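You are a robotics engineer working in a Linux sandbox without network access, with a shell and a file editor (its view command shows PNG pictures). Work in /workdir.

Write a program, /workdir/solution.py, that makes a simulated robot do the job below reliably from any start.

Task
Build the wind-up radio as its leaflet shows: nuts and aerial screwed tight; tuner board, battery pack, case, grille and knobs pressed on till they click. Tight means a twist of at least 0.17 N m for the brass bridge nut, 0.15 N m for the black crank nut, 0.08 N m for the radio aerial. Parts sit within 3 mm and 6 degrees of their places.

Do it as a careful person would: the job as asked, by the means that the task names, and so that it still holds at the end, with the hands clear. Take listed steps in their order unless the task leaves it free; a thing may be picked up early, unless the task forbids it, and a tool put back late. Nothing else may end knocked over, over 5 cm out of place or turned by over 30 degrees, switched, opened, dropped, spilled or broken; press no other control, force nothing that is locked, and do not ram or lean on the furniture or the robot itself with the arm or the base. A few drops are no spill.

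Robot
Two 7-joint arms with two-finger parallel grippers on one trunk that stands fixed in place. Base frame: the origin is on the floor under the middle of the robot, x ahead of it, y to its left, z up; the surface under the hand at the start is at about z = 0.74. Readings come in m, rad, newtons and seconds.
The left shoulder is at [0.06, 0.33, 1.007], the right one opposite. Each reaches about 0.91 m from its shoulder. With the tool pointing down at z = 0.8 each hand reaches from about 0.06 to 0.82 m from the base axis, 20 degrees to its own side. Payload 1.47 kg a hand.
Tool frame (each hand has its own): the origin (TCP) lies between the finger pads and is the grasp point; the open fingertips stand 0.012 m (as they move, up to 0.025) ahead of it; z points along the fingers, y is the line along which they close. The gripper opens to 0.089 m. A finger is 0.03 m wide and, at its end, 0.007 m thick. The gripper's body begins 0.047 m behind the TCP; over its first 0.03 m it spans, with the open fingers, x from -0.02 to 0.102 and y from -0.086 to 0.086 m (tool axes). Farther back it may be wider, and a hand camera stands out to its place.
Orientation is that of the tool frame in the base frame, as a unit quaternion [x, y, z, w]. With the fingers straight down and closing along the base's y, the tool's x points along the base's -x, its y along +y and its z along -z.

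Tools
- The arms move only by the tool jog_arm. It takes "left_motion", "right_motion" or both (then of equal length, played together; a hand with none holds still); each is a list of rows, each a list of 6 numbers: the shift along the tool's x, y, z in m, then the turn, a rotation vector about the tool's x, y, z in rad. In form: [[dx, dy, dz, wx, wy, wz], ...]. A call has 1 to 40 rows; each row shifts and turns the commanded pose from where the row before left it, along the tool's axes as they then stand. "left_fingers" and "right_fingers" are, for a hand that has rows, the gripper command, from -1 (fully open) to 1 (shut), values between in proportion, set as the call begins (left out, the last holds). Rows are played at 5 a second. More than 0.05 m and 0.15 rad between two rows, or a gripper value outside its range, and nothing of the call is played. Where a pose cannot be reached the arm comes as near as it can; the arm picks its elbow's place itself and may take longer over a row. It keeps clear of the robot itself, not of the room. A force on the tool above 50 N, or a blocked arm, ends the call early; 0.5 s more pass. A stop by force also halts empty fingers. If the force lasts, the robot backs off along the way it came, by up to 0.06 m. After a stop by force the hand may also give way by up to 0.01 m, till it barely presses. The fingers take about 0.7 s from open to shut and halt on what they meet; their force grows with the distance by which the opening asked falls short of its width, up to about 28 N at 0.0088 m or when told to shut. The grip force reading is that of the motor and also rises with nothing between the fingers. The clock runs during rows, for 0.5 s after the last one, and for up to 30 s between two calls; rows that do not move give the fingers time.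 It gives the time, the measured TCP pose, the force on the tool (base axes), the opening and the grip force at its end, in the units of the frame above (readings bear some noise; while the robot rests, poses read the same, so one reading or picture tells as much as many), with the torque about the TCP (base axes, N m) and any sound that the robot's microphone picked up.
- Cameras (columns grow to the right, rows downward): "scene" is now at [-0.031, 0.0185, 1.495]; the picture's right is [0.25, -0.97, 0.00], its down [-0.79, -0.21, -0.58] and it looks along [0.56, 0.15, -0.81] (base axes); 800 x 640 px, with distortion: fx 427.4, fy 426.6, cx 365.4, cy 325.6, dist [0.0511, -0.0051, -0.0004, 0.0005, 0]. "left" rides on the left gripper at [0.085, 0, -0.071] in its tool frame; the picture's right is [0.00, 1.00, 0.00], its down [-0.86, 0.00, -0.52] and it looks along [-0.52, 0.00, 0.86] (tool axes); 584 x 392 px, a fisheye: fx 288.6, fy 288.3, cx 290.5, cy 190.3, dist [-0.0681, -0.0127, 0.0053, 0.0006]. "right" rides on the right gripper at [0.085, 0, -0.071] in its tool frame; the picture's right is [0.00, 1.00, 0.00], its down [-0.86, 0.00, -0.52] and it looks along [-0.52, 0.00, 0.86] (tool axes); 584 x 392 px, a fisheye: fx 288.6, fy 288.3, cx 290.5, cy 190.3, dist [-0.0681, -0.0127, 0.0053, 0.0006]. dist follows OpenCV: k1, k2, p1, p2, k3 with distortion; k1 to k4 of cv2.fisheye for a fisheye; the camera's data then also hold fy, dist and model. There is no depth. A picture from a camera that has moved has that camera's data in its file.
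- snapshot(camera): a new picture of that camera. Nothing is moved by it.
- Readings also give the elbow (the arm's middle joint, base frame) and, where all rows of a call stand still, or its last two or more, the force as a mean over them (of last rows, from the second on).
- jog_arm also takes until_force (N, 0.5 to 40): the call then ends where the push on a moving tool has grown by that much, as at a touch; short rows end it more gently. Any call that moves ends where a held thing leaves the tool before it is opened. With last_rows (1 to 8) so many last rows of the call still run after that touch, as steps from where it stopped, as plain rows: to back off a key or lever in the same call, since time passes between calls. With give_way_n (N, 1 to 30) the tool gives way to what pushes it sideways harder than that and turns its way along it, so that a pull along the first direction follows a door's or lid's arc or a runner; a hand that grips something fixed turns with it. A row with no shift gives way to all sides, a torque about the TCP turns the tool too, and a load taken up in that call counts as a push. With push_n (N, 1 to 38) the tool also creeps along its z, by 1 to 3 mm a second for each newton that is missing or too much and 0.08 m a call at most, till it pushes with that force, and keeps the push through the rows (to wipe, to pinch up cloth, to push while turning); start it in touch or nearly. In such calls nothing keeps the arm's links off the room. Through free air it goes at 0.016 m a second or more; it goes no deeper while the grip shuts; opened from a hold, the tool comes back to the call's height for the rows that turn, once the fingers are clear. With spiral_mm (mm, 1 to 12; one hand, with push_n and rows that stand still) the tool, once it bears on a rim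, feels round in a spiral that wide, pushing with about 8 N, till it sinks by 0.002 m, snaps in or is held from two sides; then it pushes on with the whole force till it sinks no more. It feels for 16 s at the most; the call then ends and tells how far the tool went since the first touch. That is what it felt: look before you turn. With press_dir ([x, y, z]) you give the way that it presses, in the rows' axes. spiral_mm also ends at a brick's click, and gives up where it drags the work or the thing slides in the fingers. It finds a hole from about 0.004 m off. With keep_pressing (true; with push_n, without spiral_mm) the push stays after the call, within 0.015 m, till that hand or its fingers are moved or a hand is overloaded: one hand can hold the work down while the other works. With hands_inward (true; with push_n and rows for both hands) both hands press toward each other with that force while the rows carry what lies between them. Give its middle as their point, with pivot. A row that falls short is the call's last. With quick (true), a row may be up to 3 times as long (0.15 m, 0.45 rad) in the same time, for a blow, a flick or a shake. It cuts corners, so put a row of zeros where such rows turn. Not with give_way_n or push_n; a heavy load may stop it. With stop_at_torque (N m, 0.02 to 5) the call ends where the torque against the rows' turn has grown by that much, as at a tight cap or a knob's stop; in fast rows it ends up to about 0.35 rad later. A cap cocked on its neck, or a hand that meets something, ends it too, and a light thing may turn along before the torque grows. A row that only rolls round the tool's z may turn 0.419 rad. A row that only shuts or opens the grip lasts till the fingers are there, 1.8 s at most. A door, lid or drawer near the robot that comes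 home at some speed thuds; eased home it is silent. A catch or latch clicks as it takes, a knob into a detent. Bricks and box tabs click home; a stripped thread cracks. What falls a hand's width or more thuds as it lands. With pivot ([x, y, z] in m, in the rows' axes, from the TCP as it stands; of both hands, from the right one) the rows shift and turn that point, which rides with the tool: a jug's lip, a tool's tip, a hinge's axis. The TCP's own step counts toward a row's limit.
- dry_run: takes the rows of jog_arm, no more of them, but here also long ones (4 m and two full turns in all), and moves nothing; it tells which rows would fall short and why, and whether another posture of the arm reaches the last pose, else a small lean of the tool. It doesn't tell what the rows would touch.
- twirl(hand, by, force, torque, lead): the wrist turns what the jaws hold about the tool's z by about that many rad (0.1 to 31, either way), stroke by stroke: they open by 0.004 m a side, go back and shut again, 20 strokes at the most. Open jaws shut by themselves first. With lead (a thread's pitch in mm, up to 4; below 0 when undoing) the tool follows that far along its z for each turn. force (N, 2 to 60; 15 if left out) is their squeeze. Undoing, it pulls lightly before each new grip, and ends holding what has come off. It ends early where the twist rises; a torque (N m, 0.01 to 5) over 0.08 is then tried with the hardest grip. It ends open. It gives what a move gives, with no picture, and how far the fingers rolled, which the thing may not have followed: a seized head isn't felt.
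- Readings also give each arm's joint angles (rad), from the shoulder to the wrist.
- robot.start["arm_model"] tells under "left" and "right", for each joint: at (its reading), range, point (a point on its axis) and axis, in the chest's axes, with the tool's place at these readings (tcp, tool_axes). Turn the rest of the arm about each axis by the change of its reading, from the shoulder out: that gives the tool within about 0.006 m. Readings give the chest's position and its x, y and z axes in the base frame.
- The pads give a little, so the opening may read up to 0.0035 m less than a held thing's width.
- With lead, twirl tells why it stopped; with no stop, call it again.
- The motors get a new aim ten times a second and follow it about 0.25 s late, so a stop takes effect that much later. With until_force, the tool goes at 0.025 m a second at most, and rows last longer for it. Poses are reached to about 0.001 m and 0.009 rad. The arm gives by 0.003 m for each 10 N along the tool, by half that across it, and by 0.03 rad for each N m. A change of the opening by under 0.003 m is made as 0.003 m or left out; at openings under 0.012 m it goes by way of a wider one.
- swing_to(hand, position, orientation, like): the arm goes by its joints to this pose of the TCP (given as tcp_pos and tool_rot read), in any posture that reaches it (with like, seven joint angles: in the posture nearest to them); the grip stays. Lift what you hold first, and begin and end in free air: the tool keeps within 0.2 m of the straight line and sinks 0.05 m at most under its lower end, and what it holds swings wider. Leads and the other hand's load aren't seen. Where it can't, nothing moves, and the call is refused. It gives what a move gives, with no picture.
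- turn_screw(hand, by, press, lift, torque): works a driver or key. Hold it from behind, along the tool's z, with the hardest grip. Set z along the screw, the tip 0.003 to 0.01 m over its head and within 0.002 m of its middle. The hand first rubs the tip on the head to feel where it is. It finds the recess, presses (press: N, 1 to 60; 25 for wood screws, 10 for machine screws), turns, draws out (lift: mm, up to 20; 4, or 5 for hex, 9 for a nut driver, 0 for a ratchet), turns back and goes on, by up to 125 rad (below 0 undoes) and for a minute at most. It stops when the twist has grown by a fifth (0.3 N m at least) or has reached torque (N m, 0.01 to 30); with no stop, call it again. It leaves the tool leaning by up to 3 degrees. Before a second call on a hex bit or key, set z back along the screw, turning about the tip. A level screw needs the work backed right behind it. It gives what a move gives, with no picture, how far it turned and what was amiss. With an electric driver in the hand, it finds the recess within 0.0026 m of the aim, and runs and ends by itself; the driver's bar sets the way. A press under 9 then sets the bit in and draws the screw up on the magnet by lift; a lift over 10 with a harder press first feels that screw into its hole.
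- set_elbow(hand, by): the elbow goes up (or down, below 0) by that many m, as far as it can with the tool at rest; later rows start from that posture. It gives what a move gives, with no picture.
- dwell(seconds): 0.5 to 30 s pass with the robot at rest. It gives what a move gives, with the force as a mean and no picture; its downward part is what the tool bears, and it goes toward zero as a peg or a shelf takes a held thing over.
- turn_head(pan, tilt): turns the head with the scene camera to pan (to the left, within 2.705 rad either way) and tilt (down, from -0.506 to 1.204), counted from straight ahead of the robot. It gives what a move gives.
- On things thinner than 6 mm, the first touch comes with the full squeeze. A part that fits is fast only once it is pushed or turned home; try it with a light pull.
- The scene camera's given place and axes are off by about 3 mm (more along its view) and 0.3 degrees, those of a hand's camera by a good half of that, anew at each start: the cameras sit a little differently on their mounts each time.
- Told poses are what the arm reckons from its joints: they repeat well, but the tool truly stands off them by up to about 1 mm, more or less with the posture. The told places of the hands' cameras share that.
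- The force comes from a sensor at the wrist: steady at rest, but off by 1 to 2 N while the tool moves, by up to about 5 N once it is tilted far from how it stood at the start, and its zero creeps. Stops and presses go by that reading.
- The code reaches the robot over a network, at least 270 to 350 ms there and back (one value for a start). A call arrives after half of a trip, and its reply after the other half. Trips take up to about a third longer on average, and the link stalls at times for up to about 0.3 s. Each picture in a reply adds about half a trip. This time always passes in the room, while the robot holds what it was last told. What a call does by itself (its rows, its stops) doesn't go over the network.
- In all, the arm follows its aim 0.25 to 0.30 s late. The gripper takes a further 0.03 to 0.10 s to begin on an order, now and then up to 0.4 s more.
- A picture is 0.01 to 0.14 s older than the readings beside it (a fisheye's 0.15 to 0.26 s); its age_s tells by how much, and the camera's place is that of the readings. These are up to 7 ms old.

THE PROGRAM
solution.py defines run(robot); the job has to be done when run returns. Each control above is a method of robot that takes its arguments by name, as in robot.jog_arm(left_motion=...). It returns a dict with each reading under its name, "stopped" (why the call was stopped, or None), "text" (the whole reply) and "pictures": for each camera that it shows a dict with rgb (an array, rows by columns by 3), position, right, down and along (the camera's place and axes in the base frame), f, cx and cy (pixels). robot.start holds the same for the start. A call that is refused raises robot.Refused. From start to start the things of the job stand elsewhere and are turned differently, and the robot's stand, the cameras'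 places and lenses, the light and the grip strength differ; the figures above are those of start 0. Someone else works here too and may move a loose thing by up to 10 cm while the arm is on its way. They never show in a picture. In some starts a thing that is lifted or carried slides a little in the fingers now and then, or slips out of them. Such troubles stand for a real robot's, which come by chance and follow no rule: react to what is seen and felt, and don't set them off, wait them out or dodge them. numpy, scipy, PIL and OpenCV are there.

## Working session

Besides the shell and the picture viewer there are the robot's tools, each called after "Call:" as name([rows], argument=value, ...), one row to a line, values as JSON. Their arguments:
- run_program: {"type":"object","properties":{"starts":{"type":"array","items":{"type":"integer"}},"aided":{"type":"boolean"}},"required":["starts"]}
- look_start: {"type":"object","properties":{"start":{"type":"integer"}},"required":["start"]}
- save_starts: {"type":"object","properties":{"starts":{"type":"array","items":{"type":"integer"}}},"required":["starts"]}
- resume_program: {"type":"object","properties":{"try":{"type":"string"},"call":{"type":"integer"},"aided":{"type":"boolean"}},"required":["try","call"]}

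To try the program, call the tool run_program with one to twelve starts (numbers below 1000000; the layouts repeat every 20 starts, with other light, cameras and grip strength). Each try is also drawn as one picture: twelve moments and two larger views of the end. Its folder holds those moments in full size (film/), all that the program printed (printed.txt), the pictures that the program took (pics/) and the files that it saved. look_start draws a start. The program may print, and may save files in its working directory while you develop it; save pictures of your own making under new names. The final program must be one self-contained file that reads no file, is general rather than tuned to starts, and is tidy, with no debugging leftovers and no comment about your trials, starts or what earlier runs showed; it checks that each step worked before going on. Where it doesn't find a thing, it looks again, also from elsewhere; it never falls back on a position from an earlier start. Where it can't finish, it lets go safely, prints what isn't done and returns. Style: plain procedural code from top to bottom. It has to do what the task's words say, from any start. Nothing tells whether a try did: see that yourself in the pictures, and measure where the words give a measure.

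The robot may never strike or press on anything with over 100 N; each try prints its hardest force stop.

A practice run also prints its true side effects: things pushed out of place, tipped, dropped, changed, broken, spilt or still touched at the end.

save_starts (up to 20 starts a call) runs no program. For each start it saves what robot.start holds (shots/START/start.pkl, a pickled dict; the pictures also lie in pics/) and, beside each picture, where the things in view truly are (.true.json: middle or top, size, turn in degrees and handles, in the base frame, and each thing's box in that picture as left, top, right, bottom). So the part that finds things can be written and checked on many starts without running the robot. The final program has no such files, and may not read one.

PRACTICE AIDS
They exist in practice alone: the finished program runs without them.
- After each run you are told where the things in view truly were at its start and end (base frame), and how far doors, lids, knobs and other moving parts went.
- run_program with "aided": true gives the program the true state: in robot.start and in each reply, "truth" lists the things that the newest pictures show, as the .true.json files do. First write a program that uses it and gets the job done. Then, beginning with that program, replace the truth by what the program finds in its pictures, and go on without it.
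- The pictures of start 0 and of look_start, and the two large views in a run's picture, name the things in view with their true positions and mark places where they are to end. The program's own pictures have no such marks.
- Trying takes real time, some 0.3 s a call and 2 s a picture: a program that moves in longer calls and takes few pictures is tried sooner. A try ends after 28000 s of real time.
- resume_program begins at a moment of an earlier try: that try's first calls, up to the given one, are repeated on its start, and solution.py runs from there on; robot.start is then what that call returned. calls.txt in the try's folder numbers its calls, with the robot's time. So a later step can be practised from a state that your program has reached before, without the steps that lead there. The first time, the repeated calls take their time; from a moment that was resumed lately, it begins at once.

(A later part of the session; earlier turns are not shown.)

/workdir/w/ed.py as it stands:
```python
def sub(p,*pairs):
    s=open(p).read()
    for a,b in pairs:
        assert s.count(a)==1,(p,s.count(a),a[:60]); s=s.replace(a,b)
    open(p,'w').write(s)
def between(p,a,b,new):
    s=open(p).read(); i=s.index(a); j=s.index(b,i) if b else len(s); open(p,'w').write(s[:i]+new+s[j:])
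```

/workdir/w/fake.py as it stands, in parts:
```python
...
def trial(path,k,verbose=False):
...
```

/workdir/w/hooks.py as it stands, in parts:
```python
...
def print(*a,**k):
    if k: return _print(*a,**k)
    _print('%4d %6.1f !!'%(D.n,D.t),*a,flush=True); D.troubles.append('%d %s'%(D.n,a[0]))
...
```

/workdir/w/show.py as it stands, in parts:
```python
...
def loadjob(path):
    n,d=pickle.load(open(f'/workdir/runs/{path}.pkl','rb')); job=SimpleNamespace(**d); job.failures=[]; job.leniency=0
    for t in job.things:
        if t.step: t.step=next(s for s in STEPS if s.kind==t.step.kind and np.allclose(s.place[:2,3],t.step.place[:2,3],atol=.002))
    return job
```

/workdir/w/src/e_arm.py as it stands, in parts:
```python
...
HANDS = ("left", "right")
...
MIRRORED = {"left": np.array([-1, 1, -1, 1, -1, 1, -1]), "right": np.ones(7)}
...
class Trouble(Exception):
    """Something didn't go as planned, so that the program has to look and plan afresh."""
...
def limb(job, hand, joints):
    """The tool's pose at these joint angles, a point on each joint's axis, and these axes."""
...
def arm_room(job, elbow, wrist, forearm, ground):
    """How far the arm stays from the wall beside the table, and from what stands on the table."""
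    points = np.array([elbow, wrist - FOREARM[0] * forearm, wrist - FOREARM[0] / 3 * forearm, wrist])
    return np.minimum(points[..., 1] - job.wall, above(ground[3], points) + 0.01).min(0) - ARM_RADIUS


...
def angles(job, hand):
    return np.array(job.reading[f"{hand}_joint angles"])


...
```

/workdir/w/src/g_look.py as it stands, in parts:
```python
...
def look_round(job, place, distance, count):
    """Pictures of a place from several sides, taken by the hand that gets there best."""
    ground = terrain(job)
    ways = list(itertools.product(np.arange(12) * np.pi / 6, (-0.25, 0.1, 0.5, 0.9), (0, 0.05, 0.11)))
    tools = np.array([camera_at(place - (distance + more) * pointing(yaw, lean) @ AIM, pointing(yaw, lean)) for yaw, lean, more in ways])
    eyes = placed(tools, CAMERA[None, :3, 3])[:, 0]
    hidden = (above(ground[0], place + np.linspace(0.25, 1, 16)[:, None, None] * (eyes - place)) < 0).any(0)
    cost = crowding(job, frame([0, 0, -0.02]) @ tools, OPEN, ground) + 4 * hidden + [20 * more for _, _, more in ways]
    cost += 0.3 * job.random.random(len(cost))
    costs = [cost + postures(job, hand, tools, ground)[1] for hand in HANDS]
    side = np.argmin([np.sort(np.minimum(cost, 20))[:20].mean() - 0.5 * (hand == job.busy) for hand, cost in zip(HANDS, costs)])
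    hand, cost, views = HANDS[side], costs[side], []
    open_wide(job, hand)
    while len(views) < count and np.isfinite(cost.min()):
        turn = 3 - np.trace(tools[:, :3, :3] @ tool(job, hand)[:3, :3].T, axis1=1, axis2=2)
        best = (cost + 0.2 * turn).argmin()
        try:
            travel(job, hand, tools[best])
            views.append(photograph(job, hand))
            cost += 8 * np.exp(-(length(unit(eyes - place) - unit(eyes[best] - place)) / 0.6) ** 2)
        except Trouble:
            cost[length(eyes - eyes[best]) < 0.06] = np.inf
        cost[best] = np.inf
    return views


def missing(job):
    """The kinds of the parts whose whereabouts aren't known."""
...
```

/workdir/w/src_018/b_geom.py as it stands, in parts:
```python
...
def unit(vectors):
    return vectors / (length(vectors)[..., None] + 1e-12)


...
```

```bash
cd /workdir/w; cat show.py; cat hooks.py; cat summ.py; cat lib.py; diff src_018/e_arm.py src/e_arm.py | head -220
```

```text
from lib import *
import fnmatch
def loadv(f):
    v,info=pickle.load(open(f,'rb')); v=SimpleNamespace(**v); v.rgb=v.rgb.astype(np.float32)/255; v.grounds={}; return v,info
def draw(v,items,centre=None,half=None,size=480,gamma=.7,dots=True):
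    im=(255*np.clip(v.rgb,0,1)**gamma).astype(np.uint8)
    if centre is None: x0=y0=0; z=size/im.shape[1]; W,H=size,int(im.shape[0]*z)
    else:
        c=pixels(v,centre); h=half/length(centre-v.eye)*v.focus[0]; z=size/2/h; x0,y0=c-h; W=H=size
    im=cv2.warpAffine(im,np.array([[z,0,-x0*z],[0,z,-y0*z]],float),(W,H),flags=cv2.INTER_CUBIC)
    cols=[(255,0,255),(0,255,255),(255,255,0),(0,255,0)]
    for i,(solids,pose) in enumerate(items if dots else []):
        pts,_=edges(solids,.0018,carry(inverse(pose),v.eye)); pts=carry(pose,pts)
        pts=pts[unhidden(v,pts,[*items,v.screens[0]])]
        for p in pixels(v,pts): cv2.circle(im,(int((p[0]-x0)*z*16),int((p[1]-y0)*z*16)),10,cols[i%4],-1,cv2.LINE_AA,4)
    return im
def tile(ims,cols,out):
    H=max(i.shape[0] for i in ims); W=max(i.shape[1] for i in ims); rows=-(-len(ims)//cols); S=np.zeros((rows*H,cols*W,3),np.uint8)
    for k,i in enumerate(ims): S[k//cols*H:k//cols*H+i.shape[0],k%cols*W:k%cols*W+i.shape[1]]=i
    Image.fromarray(S).save(out)
if __name__=='__main__':
    run=sys.argv[1]; opt=dict(a.split('=') for a in sys.argv[2:] if '=' in a); ims=[]; size=int(opt.get('size',440)); half=float(opt.get('half',45))*MM; dots=opt.get('dots','1')=='1'
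    for pat in [a for a in sys.argv[2:] if '=' not in a]:
        for f in sorted(glob.glob(f'/workdir/runs/{run}/v/{pat}*.pkl')):
            v,i=loadv(f); c=None
            if 'solids' in i:
                items=[(i['solids'],i['after'] if not isinstance(i['after'],Exception) else i['before'])]
                if i['load']: k,_,h=i['load']; items.append((SHAPES[k],v.tool@h)); c=carry(v.tool@h,[0,0,0.003])
            elif 'things' in i: items=[(SHAPES[k],P) for k,P in i['things'] if length(P[:2,3]-v.eye[:2])<.35]
            elif 'kind' in i: items=[(SHAPES[i['kind']],i['after'])]; c=middle(i['kind'],i['after'])
            else: items=[]
            im=draw(v,items,c if half else None,half,size,dots=dots); cv2.putText(im,os.path.basename(f)[:-4],(4,14),0,.5,(255,255,255),1); ims.append(im)
    tile(ims,int(opt.get('cols',3)),'a.png')
def loadjob(path):
    n,d=pickle.load(open(f'/workdir/runs/{path}.pkl','rb')); job=SimpleNamespace(**d); job.failures=[]; job.leniency=0
    for t in job.things:
        if t.step: t.step=next(s for s in STEPS if s.kind==t.step.kind and np.allclose(s.place[:2,3],t.step.place[:2,3],atol=.002))
    return job
def _plan(c,r,job,t,st,*a):
    if isinstance(r,Trouble): return log('plan failed',brief(t))
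    h,G,P,L=r.hand,r.grip,r.pose,r.laying; log('plan',brief(t),h,'cost %.1f'%r.cost,'RESCUE'*(r.gap<GAP),gdesc(G,r.width),'pick',lean(P@G),*(['put',lean(L@G),'tilt%.0f'%np.degrees(tilt(L)),L[:2,3]] if L is not None else []),'%.0fs'%(time.process_time()-c))
wrap('plan',lambda *a:time.process_time(),_plan)
def _conf(c,r,job,t,vs,*a):
    log('refit',brief(t),((middle(t.kind,t.pose)-middle(t.kind,c))*1e3).round(1))
    for i,v in enumerate(vs): keep(v,('seat' if t.step else 'pick')+str(i),kind=t.kind,before=c,after=t.pose)
wrap('refit',lambda job,t,*a:t.pose,_conf)
def _load(c,r,job,v): t=job.held; log('load',t.kind,'%.2f'%t.share,t.scores,((carry(t.in_hand,MIDDLES[t.kind])-carry(c,MIDDLES[t.kind]))*1e3).round(1),np.degrees(rotvec(t.in_hand@inverse(c))).round(1)); v.load=(t.kind,c,t.in_hand)
wrap('sight_load',lambda job,v:job.held.in_hand,_load)
def _radio(c,r,job,v,*a): log('radio','%.2f'%job.chassis.share,diff(c,r) if not isinstance(r,Trouble) else r); keep(v,'radio',solids=assembly(job),before=c,after=r,load=getattr(v,'load',None))
wrap('sight_radio',lambda job,v,*a:job.chassis.pose,_radio)
def _rec(c,r,job,views,*a):
    log('recognised',*[brief(t)+';' for t in job.things[c:]],'missing',missing(job))
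    for i,v in enumerate(views): keep(v,f'look{i}',things=[(t.kind,t.pose) for t in job.things],new=c)
wrap('recognise',lambda job,*a:len(job.things),_rec)
wrap('examine',lambda job,p,r:log('examine',p,r))
wrap('height_over',None,lambda c,r,*a:log('height %.1f'%(r*1e3)))
def _co(job,st): i=[s is st for s in STEPS].index(True); dump(job,f's{i}'); log('====',i,st.kind); return D.t
wrap('carry_out',_co,lambda c,r,job,st:log('==== end',st.kind,r,'%.0fs'%(D.t-c)))
wrap('find_radio',lambda job:log('find_radio'))
wrap('tighten',lambda job,t,*a:log('tighten'),lambda c,r,*a:log('tighten ->',r))
_print=print
def print(*a,**k):
    if k: return _print(*a,**k)
    _print('%4d %6.1f !!'%(D.n,D.t),*a,flush=True); D.troubles.append('%d %s'%(D.n,a[0]))
D.troubles=[]
wrap('best_arc',None,lambda c,r,*a:log('arc',*([r[0],round(np.degrees(r[2]))] if not isinstance(r,Trouble) else [r])))
import sys,glob,re
for d in sorted(glob.glob(f'/workdir/runs/{sys.argv[1]}_start*'),key=lambda d:int(d.split('start')[1])):
    t=open(d+'/log.txt').read().split('\n')
    print(d.split('/')[-1],t[-2][:40],'|',' '.join(re.sub(r'.*end (.*) (\w)\w+ (\d+)s',lambda m:m[3]+('' if m[2]=='T' else '!'),l) for l in t if '==== end' in l))
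    last=None;n=0
    for l in t:
        if ' !! ' in l or 'crack' in l or ' pop' in l or 'thud' in l or 'REFUSED' in l or 'above 50' in l or 'blocked' in l:
            m=l[12:]
            if m!=last and n<14: print('     ',l[:11],m[-130:]); n+=1
            last=m
import glob,sys,os,pickle,json,time
for _f in sorted(glob.glob('/workdir/w/src/*.py')): exec(compile(open(_f).read(),_f,'exec'))
from PIL import Image
from geo import sheet
np.set_printoptions(precision=2,suppress=True,linewidth=170)
def shotview(x,off=np.zeros(3),own=True):
    v=make_view(x['pic'],x['w'],off); v.told=frame(*x['tool']); v.tag=x['tag']; v.name=x['name']; v.hand=x.get('hand'); v.width=x['w']; return v
def truth(s):
    return json.load(open(f'/workdir/shots/{s%20}/pics/000_scene.true.json'))['things']
KIND={'radio chassis':'chassis','spring drum':'drum','cream gear':'cream gear','red gear':'red gear','small dynamo':'dynamo','white spacer':'spacer','blue gear bridge':'bridge','small loudspeaker':'speaker','yellow crank':'crank','brass bridge nut':'brass nut','tuner board':'tuner','green battery pack':'battery','teal radio case':'case','speaker grille':'grille'}
def truepose(t):
    k=KIND[t['name']]; R=rot([0,0,np.radians(t['yaw'])]); return k,frame(np.array(t['centre'])-R@MIDDLES[k],R)
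def overlay(v,items,z=3,pad=12,gamma=.7,crop=True,size=None):
    im=(255*np.clip(v.rgb,0,1)**gamma).astype(np.uint8); P=[]
    for solids,pose in items:
        pts,_=edges(solids,.0015,carry(inverse(pose),v.eye)); pts=carry(pose,pts)
        pts=pts[unhidden(v,pts,[(solids,pose)])]; P.append(pixels(v,pts))
    P=np.concatenate(P) if P else np.zeros((0,2)); x0=y0=0
    if crop and len(P):
        c=(P.min(0)+P.max(0))/2; h=(P.max(0)-P.min(0))/2+pad
        if size: h=h.max()*np.ones(2); z=size/2/h[0]
        x0,y0=c-h; W,H=(2*h*z).astype(int)
    else: W,H=int(im.shape[1]*z),int(im.shape[0]*z)
    im=cv2.warpAffine(im,np.array([[z,0,-x0*z],[0,z,-y0*z]],float),(int(W),int(H)),flags=cv2.INTER_CUBIC)
    for p in P: cv2.circle(im,(int((p[0]-x0)*z*16),int((p[1]-y0)*z*16)),12,(255,0,255),-1,cv2.LINE_AA,4)
    return im
10c10
< ARM_RADIUS = 0.07
---
> ARM_RADIUS = 0.08
60,61c60,61
<     possible = ((np.abs(swivel) < 1) & (span < upper + lower - 0.012) & (arm_room(job, elbow, wrist, ground) > 0) & (apart > 0)
<                 & ((joints > JOINT_LIMITS[0]) & (joints < JOINT_LIMITS[1])).all(-1))
---
>     possible = ((np.abs(swivel) < 1) & (span < upper + lower - 0.012) & (apart > 0) & within_limits(joints)
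>                 & (arm_room(job, elbow, wrist, lower_axis, ground) > 0))
63c63
<                       + 6 * np.maximum(np.abs(roll) - 2.4, 0) ** 2 + (np.maximum(0.26 - span, 0) / 0.04) ** 2
---
>                       + 6 * np.maximum(np.abs(roll) - 2.4, 0) ** 2 + (np.maximum(0.3 - span, 0) / 0.05) ** 2
67a68,71
> def within_limits(joints, leeway=0.0):
>     return ((joints > JOINT_LIMITS[0] - leeway) & (joints < JOINT_LIMITS[1] + leeway)).all(-1)
> 
> 
69c73
<     """The tool's pose, the elbow and the wrist at these joint angles."""
---
>     """The tool's pose at these joint angles, a point on each joint's axis, and these axes."""
71c75
<     moved, points = frame(job.reading["chest position"]), []
---
>     moved, points, axes = frame(job.reading["chest position"]), [], []
73a78
>         axes.append(moved[:3, :3] @ axis)
75c80,93
<     return moved @ frame(model["tcp"], np.transpose(model["tool_axes"])), points[3], points[5]
---
>     return moved @ frame(model["tcp"], np.transpose(model["tool_axes"])), np.array(points), np.array(axes)
> 
> 
> def track(job, hand, joints, poses):
>     """The angles that the joints go through, from these on, as the tool follows the poses. The arm makes each step
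>     with the least motion, sparing the joints that are near their ends, so its elbow wanders."""
>     way = [np.array(joints)]
>     for pose in np.repeat(poses, 2, 0):
>         here, points, axes = limb(job, hand, way[-1])
>         ease = 1 / (1 + np.array([4, 0, 4, 0, 4, 0, 4]) * np.maximum(np.abs(way[-1]) - 2.2, 0) ** 2)
>         slopes = np.hstack([np.cross(axes, here[:3, 3] - points), axes]).T * ease
>         error = np.concatenate([(pose - here)[:3, 3], rotvec(pose @ inverse(here))])
>         way.append(way[-1] + ease * (slopes.T @ np.linalg.solve(slopes @ slopes.T + 1e-4 * np.eye(6), error)))
>     return np.array(way[::2])
88c106
< def arm_room(job, elbow, wrist, ground):
---
> def arm_room(job, elbow, wrist, forearm, ground):
90,91c108,116
<     return np.minimum.reduce([elbow[..., 1] - job.wall, wrist[..., 1] - job.wall, above(ground[3], wrist),
<                               above(ground[3], (elbow + 2 * wrist) / 3), above(ground[3], elbow)]) - ARM_RADIUS
---
>     points = np.array([elbow, wrist - FOREARM[0] * forearm, wrist - FOREARM[0] / 3 * forearm, wrist])
>     return np.minimum(points[..., 1] - job.wall, above(ground[3], points) + 0.01).min(0) - ARM_RADIUS
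> 
> 
> def passable(job, hand, way, ground):
>     """Whether the arm can go through these joint angles without coming too near anything, or nearer than it began."""
>     _, points, axes = map(np.array, zip(*(limb(job, hand, joints) for joints in way)))
>     room = arm_room(job, points[:, 3], points[:, 5], axes[:, 4], ground)
>     return room.min() > min(room[0], 0) - 6 * MM and within_limits(way[1:] * MIRRORED[hand], 0.08).all()
131c156
< def crowding(job, tools, width, ground):
---
> def crowding(job, tools, width, ground, gap=GAP):
133c158
<     tips, rest = (placed(tools, points) for points in hand_points(width))
---
>     tips, rest = (placed(tools, points) for points in hand_points(width, gap))
144a170,171
>     if "right forearm leant" in job.reading["text"]:
>         job.wall += 0.015
155a183,186
> def angles(job, hand):
>     return np.array(job.reading[f"{hand}_joint angles"])
> 
> 
230,234c261,265
<         if np.isfinite(postures(job, hand, np.array(way), ground)[1]).all() and max(pose[2, 2] for pose in way) < -0.3:
<             way = straight(here, start) + way[1:] + straight(end, goal)
<             if in_reach(job, hand, here, way[:-1][::len(way) // 39 + 1] + way[-1:]):
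<                 follow(job, hand, here, way)
<                 return arrived(job, hand, goal)
---
>         way = straight(here, start) + way[1:] + straight(end, goal)
>         if (max(pose[2, 2] for pose in way) < -0.3 and passable(job, hand, track(job, hand, angles(job, hand), way), ground)
>                 and in_reach(job, hand, here, way[:-1][::len(way) // 39 + 1] + way[-1:])):
>             follow(job, hand, here, way)
>             return arrived(job, hand, goal)
257a289,294
> def ascent(pose, top):
>     """Poses on the way from a pose to its perch: straight up at first, then slanting."""
>     halfway = raised(pose, (top - pose)[2, 3] / 2)
>     return straight(pose, halfway) + straight(halfway, top)
> 
> 
260,262c297,299
<     here, joints = tool(job, hand), np.array(job.reading[f"{hand}_joint angles"])
<     least = min(arm_room(job, *limb(job, hand, joints)[1:], ground), 0) - 5 * MM
<     for extra in np.arange(0, 0.25, 0.04):
---
>     here = tool(job, hand)
>     (final,), (strain,) = postures(job, hand, goal[None], ground, 233)
>     for extra in np.arange(0, 0.25, 0.04) if np.isfinite(strain) else []:
264,268c301,304
<         (standing, lifted, last), strain = postures(job, hand, np.array([here, start, end]), ground, 233)
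<         first = joints + (lifted - standing) * (np.isfinite(strain[:2]).all() and np.abs(lifted - standing).max() < 1)
<         way = np.linspace(first, last, 21)
<         tools, elbows, wrists = map(np.array, zip(*(limb(job, hand, angles) for angles in way)))
<         if np.isfinite(strain[2]) and headroom(job, hand, tools, ground) > 0.04 and arm_room(job, elbows, wrists, ground).min() > least:
---
>         up, down = track(job, hand, angles(job, hand), ascent(here, start)), track(job, hand, final, ascent(goal, end))[::-1]
>         way = np.linspace(up[-1], down[0], 21)
>         tools = np.array([limb(job, hand, joints)[0] for joints in way])
>         if headroom(job, hand, tools, ground) > 0.04 and passable(job, hand, np.concatenate([up, way, down]), ground):
273,274c309
<         halfway = raised(here, (start - here)[2, 3] / 2)
<         follow(job, hand, here, straight(here, halfway) + straight(halfway, start))
---
>         follow(job, hand, here, ascent(here, start))
```

```bash
cd /workdir/w; cat > t40.py <<'E'
from fake import *
import fake, lib, show
G=lib.__dict__
_p=G['passable']
def p(job,hand,way,ground):
    r=_p(job,hand,way,ground)
    _, points, axes = map(np.array, zip(*(limb(job, hand, joints) for joints in way)))
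    room = arm_room(job, points[:, 3], points[:, 5], axes[:, 4], ground)
    W=way*MIRRORED[hand]; ex=np.maximum(W-JOINT_LIMITS[1],JOINT_LIMITS[0]-W).max(0)
    print('  passable',hand,sys._getframe(1).f_code.co_name,r,'room %.0f..%.0f@%d/%d'%(room[0]*1e3,room.min()*1e3,room.argmin(),len(room)),'exc',ex,'end',W[-1]); return r
G['passable']=p
_h=G['headroom']
def h(job,hand,tools,ground):
    r=_h(job,hand,tools,ground)
    if sys._getframe(1).f_code.co_name=='swing': print('  headroom %.0f'%(r*1e3))
    return r
G['headroom']=h
for path in sys.argv[1:]:
    path,k=path.split(':'); print(trial(path,int(k)))
E
python3 t40.py 020_start36:0 020_start33:3
```

```text
  headroom 158
  passable right swing True room 12..4@10/27 exc [-2.34 -0.94 -2.57 -0.48 -2.57 -1.73 -1.74] end [ 0.09 -0.96  0.02  1.94 -0.07  1.27  0.1 ]
  headroom 139
  passable left swing True room 473..20@22/29 exc [-1.82 -1.08 -2.92 -0.89 -2.94 -1.41 -0.62] end [-0.38  0.87  0.01  1.22 -0.01  1.06  2.32]
  passable left glide True room 275..78@5/7 exc [-2.57 -1.08 -2.94 -1.08 -2.94 -1.71 -0.62] end [-0.38  0.87  0.01  1.22 -0.01  1.06  2.33]
  passable left glide False room 65..-92@8/21 exc [-1.86 -0.09 -0.88 -0.94 -1.26 -0.9   0.62] end [ 1.09  1.86 -1.89  2.06  1.69  1.98  3.57]
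  passable left glide False room 65..-124@18/41 exc [-2.   -1.07 -2.03 -0.83 -2.56 -1.76 -0.62] end [-0.87  0.36  0.83  2.17 -0.39  0.76 -1.6 ]
  headroom 109
  passable left swing False room 65..-20@17/31 exc [-2.57 -1.07 -2.94 -0.82 -2.94 -1.69 -0.62] end [-0.07  0.25  0.01  2.18 -0.    0.71 -1.88]
  headroom 149
  passable left swing False room 65..-18@34/35 exc [-2.57 -1.07 -2.94 -0.82 -2.94 -1.59 -0.62] end [-0.07  0.25  0.01  2.18 -0.    0.71 -1.88]
  headroom 157
  passable left swing False room 65..-18@35/36 exc [-2.56 -1.07 -2.94 -0.82 -2.94 -1.58 -0.62] end [-0.07  0.25  0.01  2.18 -0.    0.71 -1.88]
  headroom 186
  passable left swing False room 65..-18@38/39 exc [-2.56 -1.07 -2.94 -0.82 -2.94 -1.48 -0.62] end [-0.07  0.25  0.01  2.18 -0.    0.71 -1.88]
  headroom 225
  passable left swing False room 65..-18@39/40 exc [-2.56 -1.07 -2.94 -0.82 -2.94 -1.37 -0.62] end [-0.07  0.25  0.01  2.18 -0.    0.71 -1.88]
  headroom 261
  passable left swing False room 65..-18@43/44 exc [-2.56 -1.07 -2.93 -0.77 -2.94 -1.34 -0.62] end [-0.07  0.25  0.01  2.18 -0.    0.71 -1.88]
  headroom 300
  passable left swing False room 65..-18@44/45 exc [-2.56 -1.07 -2.94 -0.67 -2.94 -1.22 -0.62] end [-0.07  0.25  0.01  2.18 -0.    0.71 -1.88]
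  passable left glide False room 65..-134@7/25 exc [-2.39 -1.07 -2.57 -0.65 -2.84 -1.83 -0.62] end [-0.47 -0.26  0.37  2.35  0.11  1.03 -0.17]
  passable left glide False room 65..-130@7/32 exc [-1.85  0.35  0.79 -0.72 -1.18  0.33  1.78] end [-0.06  2.21 -3.33  2.19  1.53  3.29  4.73]
  headroom 85
  passable left swing True room 65..6@13/29 exc [-2.57 -1.07 -2.94 -0.65 -2.94 -1.69 -0.62] end [-0.07 -0.24 -0.01  2.35 -0.    1.03 -0.08]
  passable left glide False room 175..-18@16/17 exc [-2.88 -1.66 -2.88 -0.65 -2.94 -1.97 -1.06] end [-0.03  0.25 -0.03  2.18  0.01  0.71 -1.89]
  passable left glide False room 175..44@33/38 exc [-1.75 -0.89 -1.39 -0.65 -1.81 -1.68  0.72] end [ 1.18  1.04 -1.47  2.09  1.14  1.23  3.67]
  headroom 109
  passable left swing False room 175..-18@28/29 exc [-2.88 -1.66 -2.94 -0.65 -2.95 -1.95 -1.07] end [-0.07  0.25  0.01  2.18 -0.    0.71 -1.88]
  headroom 149
  passable left swing False room 175..-18@30/31 exc [-2.88 -1.62 -2.94 -0.65 -2.95 -1.84 -1.07] end [-0.07  0.25  0.01  2.18 -0.    0.71 -1.88]
  headroom 189
  passable left swing False room 175..-18@31/32 exc [-2.88 -1.61 -2.94 -0.65 -2.95 -1.72 -1.07] end [-0.07  0.25  0.01  2.18 -0.    0.71 -1.88]
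  headroom 229
  passable left swing False room 175..-18@34/35 exc [-2.88 -1.6  -2.94 -0.65 -2.95 -1.61 -1.07] end [-0.07  0.25  0.01  2.18 -0.    0.71 -1.88]
  headroom 269
  passable left swing False room 175..-18@35/36 exc [-2.88 -1.6  -2.94 -0.65 -2.95 -1.49 -1.07] end [-0.07  0.25  0.01  2.18 -0.    0.71 -1.88]
  headroom 309
  passable left swing False room 175..-18@38/39 exc [-2.88 -1.6  -2.94 -0.65 -2.95 -1.37 -1.07] end [-0.07  0.25  0.01  2.18 -0.    0.71 -1.88]
  headroom 349
  passable left swing False room 175..-18@40/41 exc [-2.88 -1.6  -2.94 -0.65 -2.95 -1.24 -1.07] end [-0.07  0.25  0.01  2.18 -0.    0.71 -1.88]
FAIL put the hand found no way SSSj6|j4S
  headroom 117
  passable left swing True room -54..-54@0/31 exc [-0.95 -0.45 -1.3  -0.99 -2.02 -1.14 -1.09] end [-0.67  0.88 -0.    1.16  0.    1.11 -1.3 ]
  passable left glide True room 282..108@4/6 exc [-2.28 -1.07 -2.95 -1.01 -2.95 -1.69 -1.65] end [-0.67  0.88 -0.    1.16  0.    1.11 -1.3 ]
  passable left glide False room 114..-93@12/14 exc [-2.28 -1.08 -2.73 -1.05 -2.82 -1.88 -1.65] end [-0.18  0.51 -0.22  1.65  0.13  0.99  0.31]
  passable left glide False room 114..-119@18/41 exc [-1.28  0.2  -0.09 -0.7  -0.77  0.42  2.22] end [-0.82  2.15  2.86  2.   -2.18  2.95 -5.17]
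  headroom 116
  passable left swing False room 114..-103@30/31 exc [-2.28 -1.08 -2.92 -0.96 -2.93 -1.69 -1.65] end [-0.39  0.5   0.03  1.65 -0.02  0.99  0.4 ]
  headroom 156
  passable left swing False room 114..-103@32/33 exc [-2.28 -1.08 -2.92 -0.91 -2.93 -1.6  -1.65] end [-0.39  0.5   0.03  1.65 -0.02  0.99  0.4 ]
  headroom 196
  passable left swing False room 114..-103@35/36 exc [-2.28 -1.08 -2.92 -0.85 -2.93 -1.51 -1.65] end [-0.39  0.5   0.03  1.65 -0.02  0.99  0.4 ]
  headroom 236
  passable left swing False room 114..-103@37/38 exc [-2.28 -1.08 -2.92 -0.78 -2.93 -1.43 -1.65] end [-0.39  0.5   0.03  1.65 -0.02  0.99  0.4 ]
  headroom 245
  passable left swing False room 114..-103@39/40 exc [-2.28 -1.08 -2.92 -0.69 -2.93 -1.37 -1.65] end [-0.39  0.5   0.03  1.65 -0.02  0.99  0.4 ]
  headroom 304
  passable left swing False room 114..-103@42/43 exc [-2.28 -1.07 -2.92 -0.56 -2.93 -1.28 -1.65] end [-0.39  0.5   0.03  1.65 -0.02  0.99  0.4 ]
  headroom 380
  passable left swing False room 114..-103@45/46 exc [-2.28 -0.97 -2.92 -0.33 -2.93 -1.18 -1.65] end [-0.39  0.5   0.03  1.65 -0.02  0.99  0.4 ]
  passable left glide True room 114..58@5/14 exc [-2.28 -1.08 -2.79 -0.67 -2.9  -1.88 -1.65] end [-0.25 -0.26  0.16  2.33  0.05  1.07 -0.12]
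  passable left glide False room 231..-103@9/10 exc [-2.57 -1.45 -2.79 -0.67 -2.9  -1.93 -2.55] end [-0.38  0.5   0.02  1.65 -0.01  0.99  0.4 ]
  passable left glide False room 231..-48@44/47 exc [ 4.02  2.84  4.18  0.67 -0.93  1.19  1.98] end [-6.97  4.79 -7.13  3.67  1.95 -2.74 -3.68]
  headroom 70
  passable left swing False room 231..-103@28/29 exc [-2.56 -1.45 -2.79 -0.67 -2.9  -1.79 -2.55] end [-0.39  0.5   0.03  1.65 -0.02  0.99  0.4 ]
  headroom 111
  passable left swing False room 231..-103@28/29 exc [-2.56 -1.45 -2.79 -0.67 -2.9  -1.68 -2.55] end [-0.39  0.5   0.03  1.65 -0.02  0.99  0.4 ]
  headroom 152
  passable left swing False room 231..-103@32/33 exc [-2.56 -1.45 -2.79 -0.67 -2.9  -1.56 -2.55] end [-0.39  0.5   0.03  1.65 -0.02  0.99  0.4 ]
  headroom 193
  passable left swing False room 231..-103@32/33 exc [-2.56 -1.45 -2.79 -0.67 -2.9  -1.43 -2.55] end [-0.39  0.5   0.03  1.65 -0.02  0.99  0.4 ]
  headroom 225
  passable left swing False room 231..-103@36/37 exc [-2.56 -1.45 -2.79 -0.67 -2.9  -1.37 -2.55] end [-0.39  0.5   0.03  1.65 -0.02  0.99  0.4 ]
  headroom 304
  passable left swing False room 231..-103@37/38 exc [-2.56 -1.45 -2.79 -0.67 -2.9  -1.31 -2.55] end [-0.39  0.5   0.03  1.65 -0.02  0.99  0.4 ]
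  headroom 374
  passable left swing False room 231..-103@40/41 exc [-2.56 -1.45 -2.79 -0.67 -2.9  -1.18 -2.55] end [-0.39  0.5   0.03  1.65 -0.02  0.99  0.4 ]
FAIL put the hand found no way j4SSj5|j13
```

```bash
cd /workdir/w; python3 - <<'E'
from show import *
job=loadjob('020_start36/s0')
for h in HANDS:
    T,p,a=limb(job,h,angles(job,h)); print(h,p[3],p[5],a[4],unit(p[5]-p[3]))
E
python3 - <<'E'
import sys; sys.path.insert(0,'/workdir/w')
from ed import *
sub('/workdir/w/src/e_arm.py',("points[:, 5], axes[:, 4], ground)","points[:, 5], axes[:, 4] * MIRRORED[hand][4], ground)"))
E
time python3 fake.py 020_start36:0 020_start33:3; cat src/d_find.py
```

```text
left [0.01 0.23 1.28] [0.17 0.53 1.37] [-0.45 -0.89 -0.02] [0.44 0.87 0.24]
right [-0.03 -0.37  1.29] [ 0.18 -0.1   1.19] [ 0.58  0.66 -0.48] [ 0.6   0.75 -0.28]
020_start36 0 dynamo l SSSj6|j40
020_start33 3 red gear l j4SSj5|j13


# ---------------------------------------------------------------------------------------------------- finding

CELL = 2 * MM
CORNER = np.array([-0.1, -0.9])
GROUND = np.stack(np.meshgrid(np.arange(620), np.arange(1000), indexing="ij"), -1) * CELL + CORNER
FURNISHINGS = ("chassis", "case", "rack", "leaflet")
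AERIAL_IN_RACK = frame([0.1, 0.052, 5 * MM])
LEAFLET_LEAN = np.radians(60)
FLAT = np.array([8 * MM, 8 * MM, 0.5 * MM, 1e-4, 1e-4, 0.1])
TWINS = {"chassis": [2], "case": [2], "rack": [2], "bridge": [2], "tuner": [2],
         "brass nut": [0], "black nut": [0], "knob": [0], "grille": [0]}
TELLTALES = {"drum": ["grey", "brass"], "speaker": ["black", "steel"], "dynamo": ["black", "steel", "brass"],
             "aerial": ["black"], "tuner": ["green", "brass"]}
# The ways in which a thing rests on a flat top, as turns in degrees about its x and y.
RESTS = {"dynamo": [(0, 90), (0, 128), (0, 180)], "red gear": [(0, 64), (0, 180)], "drum": [(0, 105)],
         "cream gear": [(0, 46), (0, 125), (0, 180)], "spacer": [(0, 90)], "speaker": [(0, 74), (0, 180)],
         "knob": [(0, 90), (0, 180)], "brass nut": [(0, 90), (0, 180)], "black nut": [(0, 90), (0, 180)],
         "grille": [(0, 180)], "aerial": [(0, 93)], "crank": [(90, 0), (-90, 0), (0, 160)],
         "tuner": [(109, 0), (-101, 0), (90, 0), (0, 90), (0, -90)], "battery": [(0, 90), (90, 0), (0, 180)], "bridge": [(90, 0)]}


def cells(points):
    index = np.rint((points[..., :2] - CORNER) / CELL).astype(int)
    return np.clip(index[..., 0], 0, GROUND.shape[0] - 1), np.clip(index[..., 1], 0, GROUND.shape[1] - 1)


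def shades(view):
    """Brightness, redness and blueness of the view's rays, as logarithms beside those of the bare table near them."""
    rgb = cv2.GaussianBlur(view.rgb, (0, 0), 0.7)[::2, ::2]
    mix = np.array([[1 / 3, 1 / 3, 1 / 3], [1, -1, 0], [0, -1, 1]], np.float32).T
    logs = np.log(rgb + 0.02)[::2, ::2]
    bare = ((view.stuff == STUFFS.index("table")) & (view.depth > 0)).reshape(view.size)[::2, ::2, None]
    table = np.log([0.66, 0.58, 0.44])
    for step, spread in enumerate([*np.linspace([0.3, 0.12, 0.15], [0.2, 0.03, 0.04], 5),
                                   *np.linspace([0.2, 0.03, 0.035], [0.1, 0.025, 0.03], 4)]):
        weight = bare * np.exp(-0.5 * length((logs - table) @ mix / spread) ** 2)[..., None]
        sums = np.concatenate([weight * logs, weight], -1).astype(np.float32)
        sums = sums.mean((0, 1)) if step < 5 else cv2.GaussianBlur(sums, (0, 0), 31 - 3 * step)
        table = (sums[..., :3] + 0.01 * table) / (sums[..., 3:] + 0.01)
    table = cv2.resize(np.exp(table).astype(np.float32) - 0.02, view.size[::-1])
    return (np.log(rgb / table + 0.12) @ mix).reshape(-1, 3)


def colour_odds(shade):
    """For each shade and each stuff, how well they go together."""
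    odds = []
    for rows in COLOURS.values():
        rows = np.array(rows, np.float32) / 100
        spread = rows[:, [4, 5, 5]]
        apart = sum(((shade[:, i, None] - rows[:, i + 1]) / spread[:, i]) ** 2 for i in range(3))
        odds.append((1 + apart / 8) ** -5.5 @ (rows[:, 0] / spread.prod(1)))
    return np.stack(odds, 1) + 1


def blank(view, rays, spread):
    view.depth[cv2.dilate(np.uint8(rays).reshape(view.size), np.ones((spread, spread))).ravel() > 0] = 0


def paint(view, kind, pose):
    """Notes in the view which of its rays this thing accounts for. The leaflet's pictures count for nothing."""
    if kind == "leaflet":
        blank(view, np.isfinite(cast_at(SHAPES[kind], pose, view.eye, view.lines)[0]), 9)
        foot = (view.eye[:2] + view.lines[:, :2] * view.depth[:, None] - pose[:2, 3]) @ unit(pose[:2, :2].T).T
        return blank(view, (np.abs(foot[:, 0]) < 0.225) & (foot[:, 1] > -0.075) & (view.stuff == STUFFS.index("table")), 3)
    way = middle(kind, pose) - view.eye
    cone = np.sqrt(1 - (RADII[kind] / length(way)) ** 2) if length(way) > RADII[kind] else -1
    rays = np.flatnonzero((view.lines @ unit(way) > cone) & (view.depth > 0))
    distance, stuff = cast_at(SHAPES[kind], pose, view.eye, view.lines[rays])
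    front = distance < view.depth[rays]
    view.depth[rays[front]] = distance[front]
    view.stuff[rays[front]] = stuff[front]


def study(view, table, things):
    """Casts a ray through every second pixel, and notes what is known to lie there and what the colour says."""
    places = np.stack(np.meshgrid(np.arange(0.0, view.rgb.shape[1], 2), np.arange(0.0, view.rgb.shape[0], 2)), -1)
    view.size, places = places.shape[:2], places.reshape(-1, 2)
    view.lines = sight_lines(view, places).astype(np.float32)
    view.depth = (TABLE - 5 * MM - view.eye[2]) / np.minimum(view.lines[:, 2], -0.01)
    on_table = table[cells(view.eye + view.lines * view.depth[:, None])]
    view.stuff = np.where(on_table, STUFFS.index("table"), STUFFS.index("room"))
    view.depth[~on_table] = 1
    view.depth[~in_picture(view, places)] = 0
    for screen in view.screens:
        blank(view, np.isfinite(cast_at(*screen, view.eye, view.lines)[0]), 3)
    for thing in things:
        paint(view, thing.kind, thing.pose)
    shade = shades(view)
    steepness = cv2.morphologyEx(shade.reshape(*view.size, 3), cv2.MORPH_GRADIENT, cv2.getStructuringElement(1, (3, 3)))
    view.odds, view.purity = colour_odds(shade), 0.2 + 0.8 / (1 + (length(steepness).ravel() / 0.35) ** 2)


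def gains(view, rays=slice(None), stuffs=slice(None)):
    """How much better each stuff would explain these rays' colours than what is known to lie there, or anything.

    Bright metal may mirror any colour, so little speaks against it."""
    odds = view.odds[rays]
    others = np.take_along_axis(odds, view.stuff[rays, None], 1) + 0.5 * odds.mean(1, keepdims=True)
    least = np.float32([{"steel": -0.5, "brass": -1.5}.get(stuff, -2.5) for stuff in STUFFS])
    return np.clip(np.log(odds[:, stuffs] / others), least[stuffs], 2.5)


def from_above(views, values, level):
    """The mean of the views' values (one for each ray) at these heights over every second cell of the ground."""
    points, total, weight = np.dstack([GROUND[::2, ::2], level]), 0, 1
    for view, value in zip(views, values):
        if level.tobytes() not in view.grounds:
            places = pixels(view, points)
            view.grounds[level.tobytes()] = places / 2, in_picture(view, places) / length(points - view.eye) ** 4
        places, nearness = view.grounds[level.tobytes()]
        seen = (view.depth > 0).astype(np.float32)
        both = sample(np.stack([seen * value, seen], 1).reshape(*view.size, 2).astype(np.float32), places)
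        total, weight = total + both[..., 0] * nearness, weight + both[..., 1] * nearness
    return total / weight


def layers(things):
    """How high a loose thing may lie over every second cell: on the broad tops, and on or among the built-in parts."""
    top = heights([thing for thing in things if thing.kind in ("chassis", "case", "rack") or thing.step])[::2, ::2]
    broad, narrow = (cv2.morphologyEx(top, cv2.MORPH_OPEN, np.ones((size, size))) for size in (15, 3))
    narrow = np.maximum(cv2.dilate(narrow * (narrow > broad + 0.012), np.ones((5, 5))), broad)
    return [broad, (broad + narrow) / 2, narrow] if any(thing.step for thing in things) else [broad]


def find_table(views):
    """The cells of the ground that the table top covers."""
    for view in views:
        study(view, (GROUND[..., 0] > 0.25) & (length(GROUND) < 0.9), [])
    likeness = [np.log(view.odds[:, STUFFS.index("table")] / view.odds[:, STUFFS.index("room")]) for view in views]
    top = cv2.morphologyEx(np.uint8(from_above(views, likeness, layers([])[0]) > 1), cv2.MORPH_OPEN, np.ones((7, 7)))
    outline = max(cv2.findContours(top, cv2.RETR_EXTERNAL, cv2.CHAIN_APPROX_NONE)[0], key=cv2.contourArea)
    return cv2.fillConvexPoly(np.zeros(GROUND.shape[:2], np.uint8), 2 * cv2.convexHull(outline), 1) > 0


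def open_ground(table, leaflet):
    """Where on the ground loose things are looked for: not at the table's far edges, nor behind the leaflet."""
    rows, columns = np.nonzero(table)
    allowed = np.zeros_like(table)
    allowed[max(rows.min() - 10, 0):rows.max() - 30, columns.min() + 12:columns.max() - 30] = True
    if leaflet:
        across, along = np.moveaxis((GROUND - leaflet.pose[:2, 3]) @ unit(leaflet.pose[:2, :2].T).T, -1, 0)
        allowed &= (np.abs(across) > 0.225 + np.maximum(along, 0) / 2) | (along < -0.085)
    return allowed


def likely_places(kind, views, allowed, things, count):
    """The places on the ground, or on what stands there, where most unexplained colour of this kind of thing shows."""
    stuffs = [STUFFS.index(stuff) for stuff in TELLTALES.get(kind, [STUFFS[int(SHAPES[kind][0, 7])]])]
    values = [np.maximum(gains(view, stuffs=stuffs).max(1), -0.1) * view.purity
              * ((view.stuff != STUFFS.index("room")) | (kind == "tuner")) for view in views]
    reach = np.sort(np.ptp(HULLS[kind], axis=0))[1] / (6 * CELL)
    levels, peaks = np.array(layers(things)), []
    for number, level in enumerate(levels):
        votes = from_above(views, values, level + (0.012 if number else 0.018))
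        votes = cv2.GaussianBlur(votes, (0, 0), reach) - cv2.GaussianBlur(np.maximum(votes, 0), (0, 0), 2.5 * reach)
        votes *= allowed[::2, ::2] & ((level > levels[0]) | (number == 0))
        peaks.append(votes * (votes == widened(votes, max(2 * reach, 5) * CELL)))
    peaks = np.ravel(peaks)
    best = np.argsort(-peaks)[:count + len(levels) - 1]
    level, row, column = np.unravel_index(best[peaks[best] > max(peaks.max() / (2 * count), 0)], levels.shape)
    return np.column_stack([GROUND[2 * row, 2 * column], levels[level, row, column]])


def evidence(views, centre, radius, count):
    """About count rays that pass near the centre: their starts, directions, depths, gains and the areas they stand for."""
    bundles = []
    for view in views:
        way = centre - view.eye
        rays = np.flatnonzero(view.lines @ unit(way) > length(way) / np.hypot(length(way), 1.1 * radius))
        seen = np.sum(view.depth[rays] > 0) * (2 * length(way) / view.focus[0] / radius) ** 2 / np.pi
        bundles.append((min(seen, 1) ** 2 / length(way), view, rays[view.depth[rays] > 0], length(way)))
    bundles = [bundle for bundle in sorted(bundles, key=lambda bundle: -bundle[0])[:4] if len(bundle[2])]
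    columns = []
    for _, view, rays, distance in bundles:
        some = np.random.default_rng(0).permutation(rays)[:count // len(bundles)]
        area = (2 * distance / view.focus[0]) ** 2 * len(rays) / len(some) / len(bundles)
        columns.append((np.tile(view.eye, (len(some), 1)), view.lines[some], view.depth[some], gains(view, some),
                        area * view.purity[some]))
    return [np.concatenate(column).astype(np.float32) for column in zip(*columns)]


def merits(kind, poses, rays):
    """For each pose, the gain summed over the area that the thing would cover, and that area."""
    if not rays:
        return np.zeros(len(poses)), np.zeros(len(poses))
    starts, directions, depths, gain, areas = rays
    sums = []
    for some in np.array_split(poses.astype(np.float32), len(poses) * len(gain) // 20000 + 1):
        distance, stuff = cast(SHAPES[kind], (starts - some[:, None, :3, 3]) @ some[:, :3, :3], directions @ some[:, :3, :3])
        covered = (distance < depths + 3 * MM) * areas
        sums.append([(covered * gain[np.arange(len(gain)), stuff]).sum(1), covered.sum(1)])
    return np.hstack(sums)


def rests(kind):
    return rot(np.radians([(x, y, 0) for x, y in [(0, 0), *RESTS.get(kind, [])]]))


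def attitudes(kind):
    """A spread of the ways in which this kind of thing may lie."""
    if kind == "leaflet":
        return np.array([rot([0, 0, yaw - np.pi / 2]) @ rot([LEAFLET_LEAN, 0, 0]) for yaw in np.linspace(-0.4, 0.4, 9)])
    return np.array([rot([0, 0, yaw]) @ rest for rest in rests(kind) for yaw in np.linspace(
        0, 2 * np.pi, 4 if kind in ROUND and abs(rest[2, 2]) > 0.99 else 16, endpoint=False)])


def poses_at(kind, axes, places):
    """Poses with these axes, and with the middle over and the lowest point as high as these places."""
    hull = HULLS[kind] - MIDDLES[kind]
    poses = np.tile(np.eye(4), (len(axes), 1, 1))
    poses[:, :3, :3] = axes
    poses[:, :3, 3] = places - axes @ MIDDLES[kind] - np.outer((axes[:, 2] @ hull.T).min(1), UP)
    return poses


def search(kind, views, place):
    """The few poses that suit the colours best for a thing that lies about here, by trial and selection."""
    random = np.random.default_rng(1)
    slim = np.ptp(HULLS[kind], axis=0).max() > 0.06
    rays = evidence(views, place + UP * min(RADII[kind], 0.03) * 0.6, (1.5 if slim else 1.3) * RADII[kind] + 6 * MM,
                    2000 if slim else 700)
    axes = attitudes(kind)
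    places = place + axes @ MIDDLES[kind] * [1, 1, 0] * (kind == "tuner")
    loose = kind not in FURNISHINGS
    for size, keep in zip((1, 0.8, 0.6, 0.45, 0.3, 0.2, 0.12), (32, 16, 10, 6, 4, 3, 3)):
        brood = (len(axes), max((150 if loose else 70) // len(axes), 3))
        scatter = size * random.normal(size=(6, *brood)) * (np.arange(brood[1]) > 0)
        scatter[[2, 3, 4]] *= loose * (size < 1) * (random.random(brood) < 0.5)
        moves = scatter[:3].transpose(1, 2, 0) * [0.25 * RADII[kind], 0.25 * RADII[kind], 6 * MM]
        turns = scatter[3:].transpose(1, 2, 0) * [0.3, 0.3, 0.25]
        axes = (rot(turns.reshape(-1, 3)).reshape(*brood, 3, 3) @ axes[:, None]).reshape(-1, 3, 3)
        places = (places[:, None] + moves).reshape(-1, 3)
        merit = merits(kind, poses_at(kind, axes, places), rays)[0].reshape(brood)
        best = (merit.argmax(1) + np.arange(brood[0]) * brood[1])[np.argsort(-merit.max(1))[:keep]]
        axes, places = axes[best], places[best]
    return poses_at(kind, axes, places), merit.max()


def heights(things, margin=0):
    """How high each cell of the ground is built up."""
    top = np.full(GROUND.shape[:2], TABLE, np.float32)
    for thing in things:
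        (left, right), (low, high) = cells(np.percentile(carry(thing.pose, HULLS[thing.kind]), [0, 100], axis=0))
        patch = np.s_[max(left - 1, 0):right + 2, max(low - 1, 0):high + 2]
        drop = cast_at(SHAPES[thing.kind], thing.pose, np.insert(GROUND[patch], 2, 1.5, -1), -UP)[0]
        top[patch] = np.maximum(top[patch], 1.5 - drop)
        points = carry(thing.pose, HULLS[thing.kind])
        np.maximum.at(top, cells(points), points[:, 2].astype(np.float32))
    return widened(top, margin)


def widened(field, margin):
    size = 2 * int(round(margin / CELL)) + 1
    return cv2.dilate(field, cv2.getStructuringElement(cv2.MORPH_ELLIPSE, (size, size)))


def settled(kind, pose, floors):
    """The pose tipped into the nearest ways of resting, each set on the nearest floor."""
    ups = rests(kind)[:, 2]
    if kind in ROUND:
        ups = ups @ rot([0, 0, np.arctan2(pose[2, 1], pose[2, 0]) + np.pi]).T
    poses = []
    for up in ups[sorted({0, *np.argsort(-ups @ pose[2, :3])[:2]})]:
        axis = np.cross(pose[:3, :3] @ up, UP) + 1e-9 * pose[:3, 0] * [1, 1, 0]
        angle = np.arctan2(length(axis), up @ pose[2, :3])
        if angle < 1.2 or up[2] > 0.99:
            level = turned(pose, unit(axis) * angle, middle(kind, pose))
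            poses.append(raised(level, min(np.subtract(floors, bottom(kind, level)), key=abs)))
    return poses


def screens_near(kind, pose, others):
    """The solids and poses of those other things that may hide part of this one."""
    return [(SHAPES[other.kind], other.pose) for other in others
            if length(middle(other.kind, other.pose) - middle(kind, pose)) < RADII[other.kind] + RADII[kind] + 0.05]


def propped(kind, pose, floor, screens):
    """Whether the thing touches another one above its floor, so that it may lean."""
    hull = carry(pose, HULLS[kind])
    hull = hull[hull[:, 2] > floor + 4 * MM]
    return any(clearance(solids, carry(inverse(at), hull)).min(initial=1) < 3 * MM for solids, at in screens)


def refine(kind, pose, views, others):
    """Fits a roughly known pose to the edges, and settles it on a floor where that fits as well.

    Gives the thing, with its merit and the share of its edges that were found."""
    centre = middle(kind, pose)
    rays = evidence(views, centre, RADII[kind] + 5 * MM, 4000)
    views = sorted((view for view in views if in_picture(view, pixels(view, centre))),
                   key=lambda view: length(view.eye - centre))[:5]
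    screens = screens_near(kind, pose, others)
    starts = [pose] + [turned(pose, np.pi * pose[:3, axis], centre) for axis in TWINS.get(kind, [])]
    if kind == "leaflet" or not views:
        tries = [(pose, 0.5 * bool(kind == "leaflet"), 1)]
    elif kind in FURNISHINGS:
        tries = [(*fit(SHAPES[kind], start, views, FLAT, screens, reaches=(12, 8, 6, 4, 3, 2)), 1) for start in starts]
    else:
        tries, floors = [], floors_at(kind, centre, others)
        for start in starts:
            free, share = fit(SHAPES[kind], start, views, np.array([5 * MM] * 3 + [0.2] * 3), screens)
            tries.append((free, share, 1 if propped(kind, free, floors[0], screens) else 0.7))
            for level in settled(kind, free, floors):
                tries.append((*fit(SHAPES[kind], level, views, FLAT, screens, reaches=(6, 4, 3, 2, 2)),
                              1.3 if tilt(level) < 0.01 else 1.15))
    poses, shares, bonus = map(np.array, zip(*tries))
    gain, area = merits(kind, poses, rays)
    merit = (gain + 5 * area * (shares - 0.35)) * bonus
    best = merit.argmax()
    return SimpleNamespace(kind=kind, pose=poses[best], merit=merit[best], share=shares[best],
                           colour=gain[best] / (area[best] + 1e-9), step=None, sure=False)


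def floors_at(kind, place, others):
    """The heights on which a thing may rest about here: the table, the radio, or the rack's top, rails or holes.

    The tuner may also lie on its side with its board hanging over the table's edge."""
    for under in sorted((other for other in others if other.kind in ("rack", "chassis", "case")), key=lambda other: other.kind):
        _, _, _, _, top, *halves, _ = SHAPES[under.kind][0]
        if kind not in FURNISHINGS and (np.abs((place[:2] - under.pose[:2, 3]) @ under.pose[:2, :2]) < halves).all():
            steps = {"bridge": [0, 11.7], "speaker": [0, -9.3], "aerial": [0, -9.3]} if under.kind == "rack" else {}
            return under.pose[2, 3] + top + MM * np.array(steps.get(kind, [0]))
    return [TABLE, TABLE - 12.3 * MM] if kind == "tuner" else [TABLE]


def offers(kind, views, allowed, others, count):
    """What the views offer as a thing of this kind at so many of its likeliest places."""
    trials = []
    for place in likely_places(kind, views, allowed, others, count):
        floors = floors_at(kind, place, others)
        trials += [search(kind, views, np.append(place[:2], floor)) for floor in (floors if place[2] < floors[0] + 5 * MM else place[2:])]
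    least = max([merit for _, merit in trials] + [0]) / 4 - 2e-5
    return [refine(kind, poses[0], views, others) for poses, merit in trials if merit > least]


def colour(thing, views):
    """How well the colours speak for the thing, given what is already known to lie there."""
    gain, area = merits(thing.kind, thing.pose[None], evidence(views, middle(thing.kind, thing.pose), RADII[thing.kind], 3000))
    return gain[0] / (area[0] + 1e-9)


def overlap(thing, other):
    """Whether two things would be well inside each other."""
    if length(middle(thing.kind, thing.pose) - middle(other.kind, other.pose)) > RADII[thing.kind] + RADII[other.kind]:
        return False
    return any(np.mean(clearance(SHAPES[outer.kind], carry(inverse(outer.pose) @ inner.pose, HULLS[inner.kind])) < -MM) > 0.06
               or clearance(SHAPES[outer.kind], carry(inverse(outer.pose), middle(inner.kind, inner.pose))) < -MM
               for inner, outer in ((thing, other), (other, thing)))


def identify(kinds, views, allowed, things, count, hints=(), margin=0.0):
    """Adds to the things those of these kinds that the views show. Where two claim one place, the better fit has it.

    hints are kinds and poses that are worth a try. Gives the kinds that are still missing."""
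    kinds = list(kinds)
    claims = [claim for kind in dict.fromkeys(kinds) for claim in offers(kind, views, allowed, things, count)]
    claims += [refine(kind, pose, views, things) for kind, pose in hints if kind in kinds]
    for claim in sorted(claims, key=lambda claim: -claim.merit):
        if (claim.kind in kinds and credible(claim, margin) and colour(claim, views) > min(claim.colour / 2, claim.colour) - 0.1
                and not any(overlap(claim, other) for other in things if other.kind not in FURNISHINGS and not other.step)):
            kinds.remove(claim.kind)
            things.append(claim)
            for view in views:
                paint(view, claim.kind, claim.pose)
    return kinds


def credible(thing, margin=0.0):
    """Whether enough of a thing's colours and edges were seen. Wood and steel show few of either."""
    least = {"rack": 2.4, "aerial": 2.4, "dynamo": 2.6}.get(thing.kind, 3.3)
    return thing.share > 0.2 and thing.colour + 5 * thing.share > least + margin
real	0m4.422s
user	0m4.255s
sys	0m0.346s
```

```bash
cd /workdir/w; python3 - <<'E'
from ed import *
sub('src/g_look.py',("""        cost[best] = np.inf
    return views
""","""        cost[best] = np.inf
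    if not views:
        raise Trouble("no hand gets to where it could see the place")
    return views
"""))
E
ls -d ../runs/018_* ../runs/020_* | xargs -n1 basename | tr '\n' ' '; (time python3 fake.py $(ls -d ../runs/018_* | xargs -n1 basename | head -4)) > f1.txt 2>&1 & (python3 fake.py $(ls -d ../runs/018_* | xargs -n1 basename | tail -4) $(ls -d ../runs/020_* | xargs -n1 basename)) > f2.txt 2>&1; wait; cat f1.txt f2.txt | wc -l; grep -h -v -E '^0.* [lr] [^ ]*$' f1.txt f2.txt
```

```text
018_start0 018_start10 018_start12 018_start2 018_start3 018_start4 018_start6 018_start8 020_start21 020_start25 020_start27 020_start31 020_start33 020_start34 020_start35 020_start36 020_start37 020_start38 020_start39 020_start49 157
xargs: basename: terminated by signal 13
018_start2 8 brass nut none

real	1m57.424s
user	1m53.264s
sys	0m3.080s
020_start35 2 cream gear none
```

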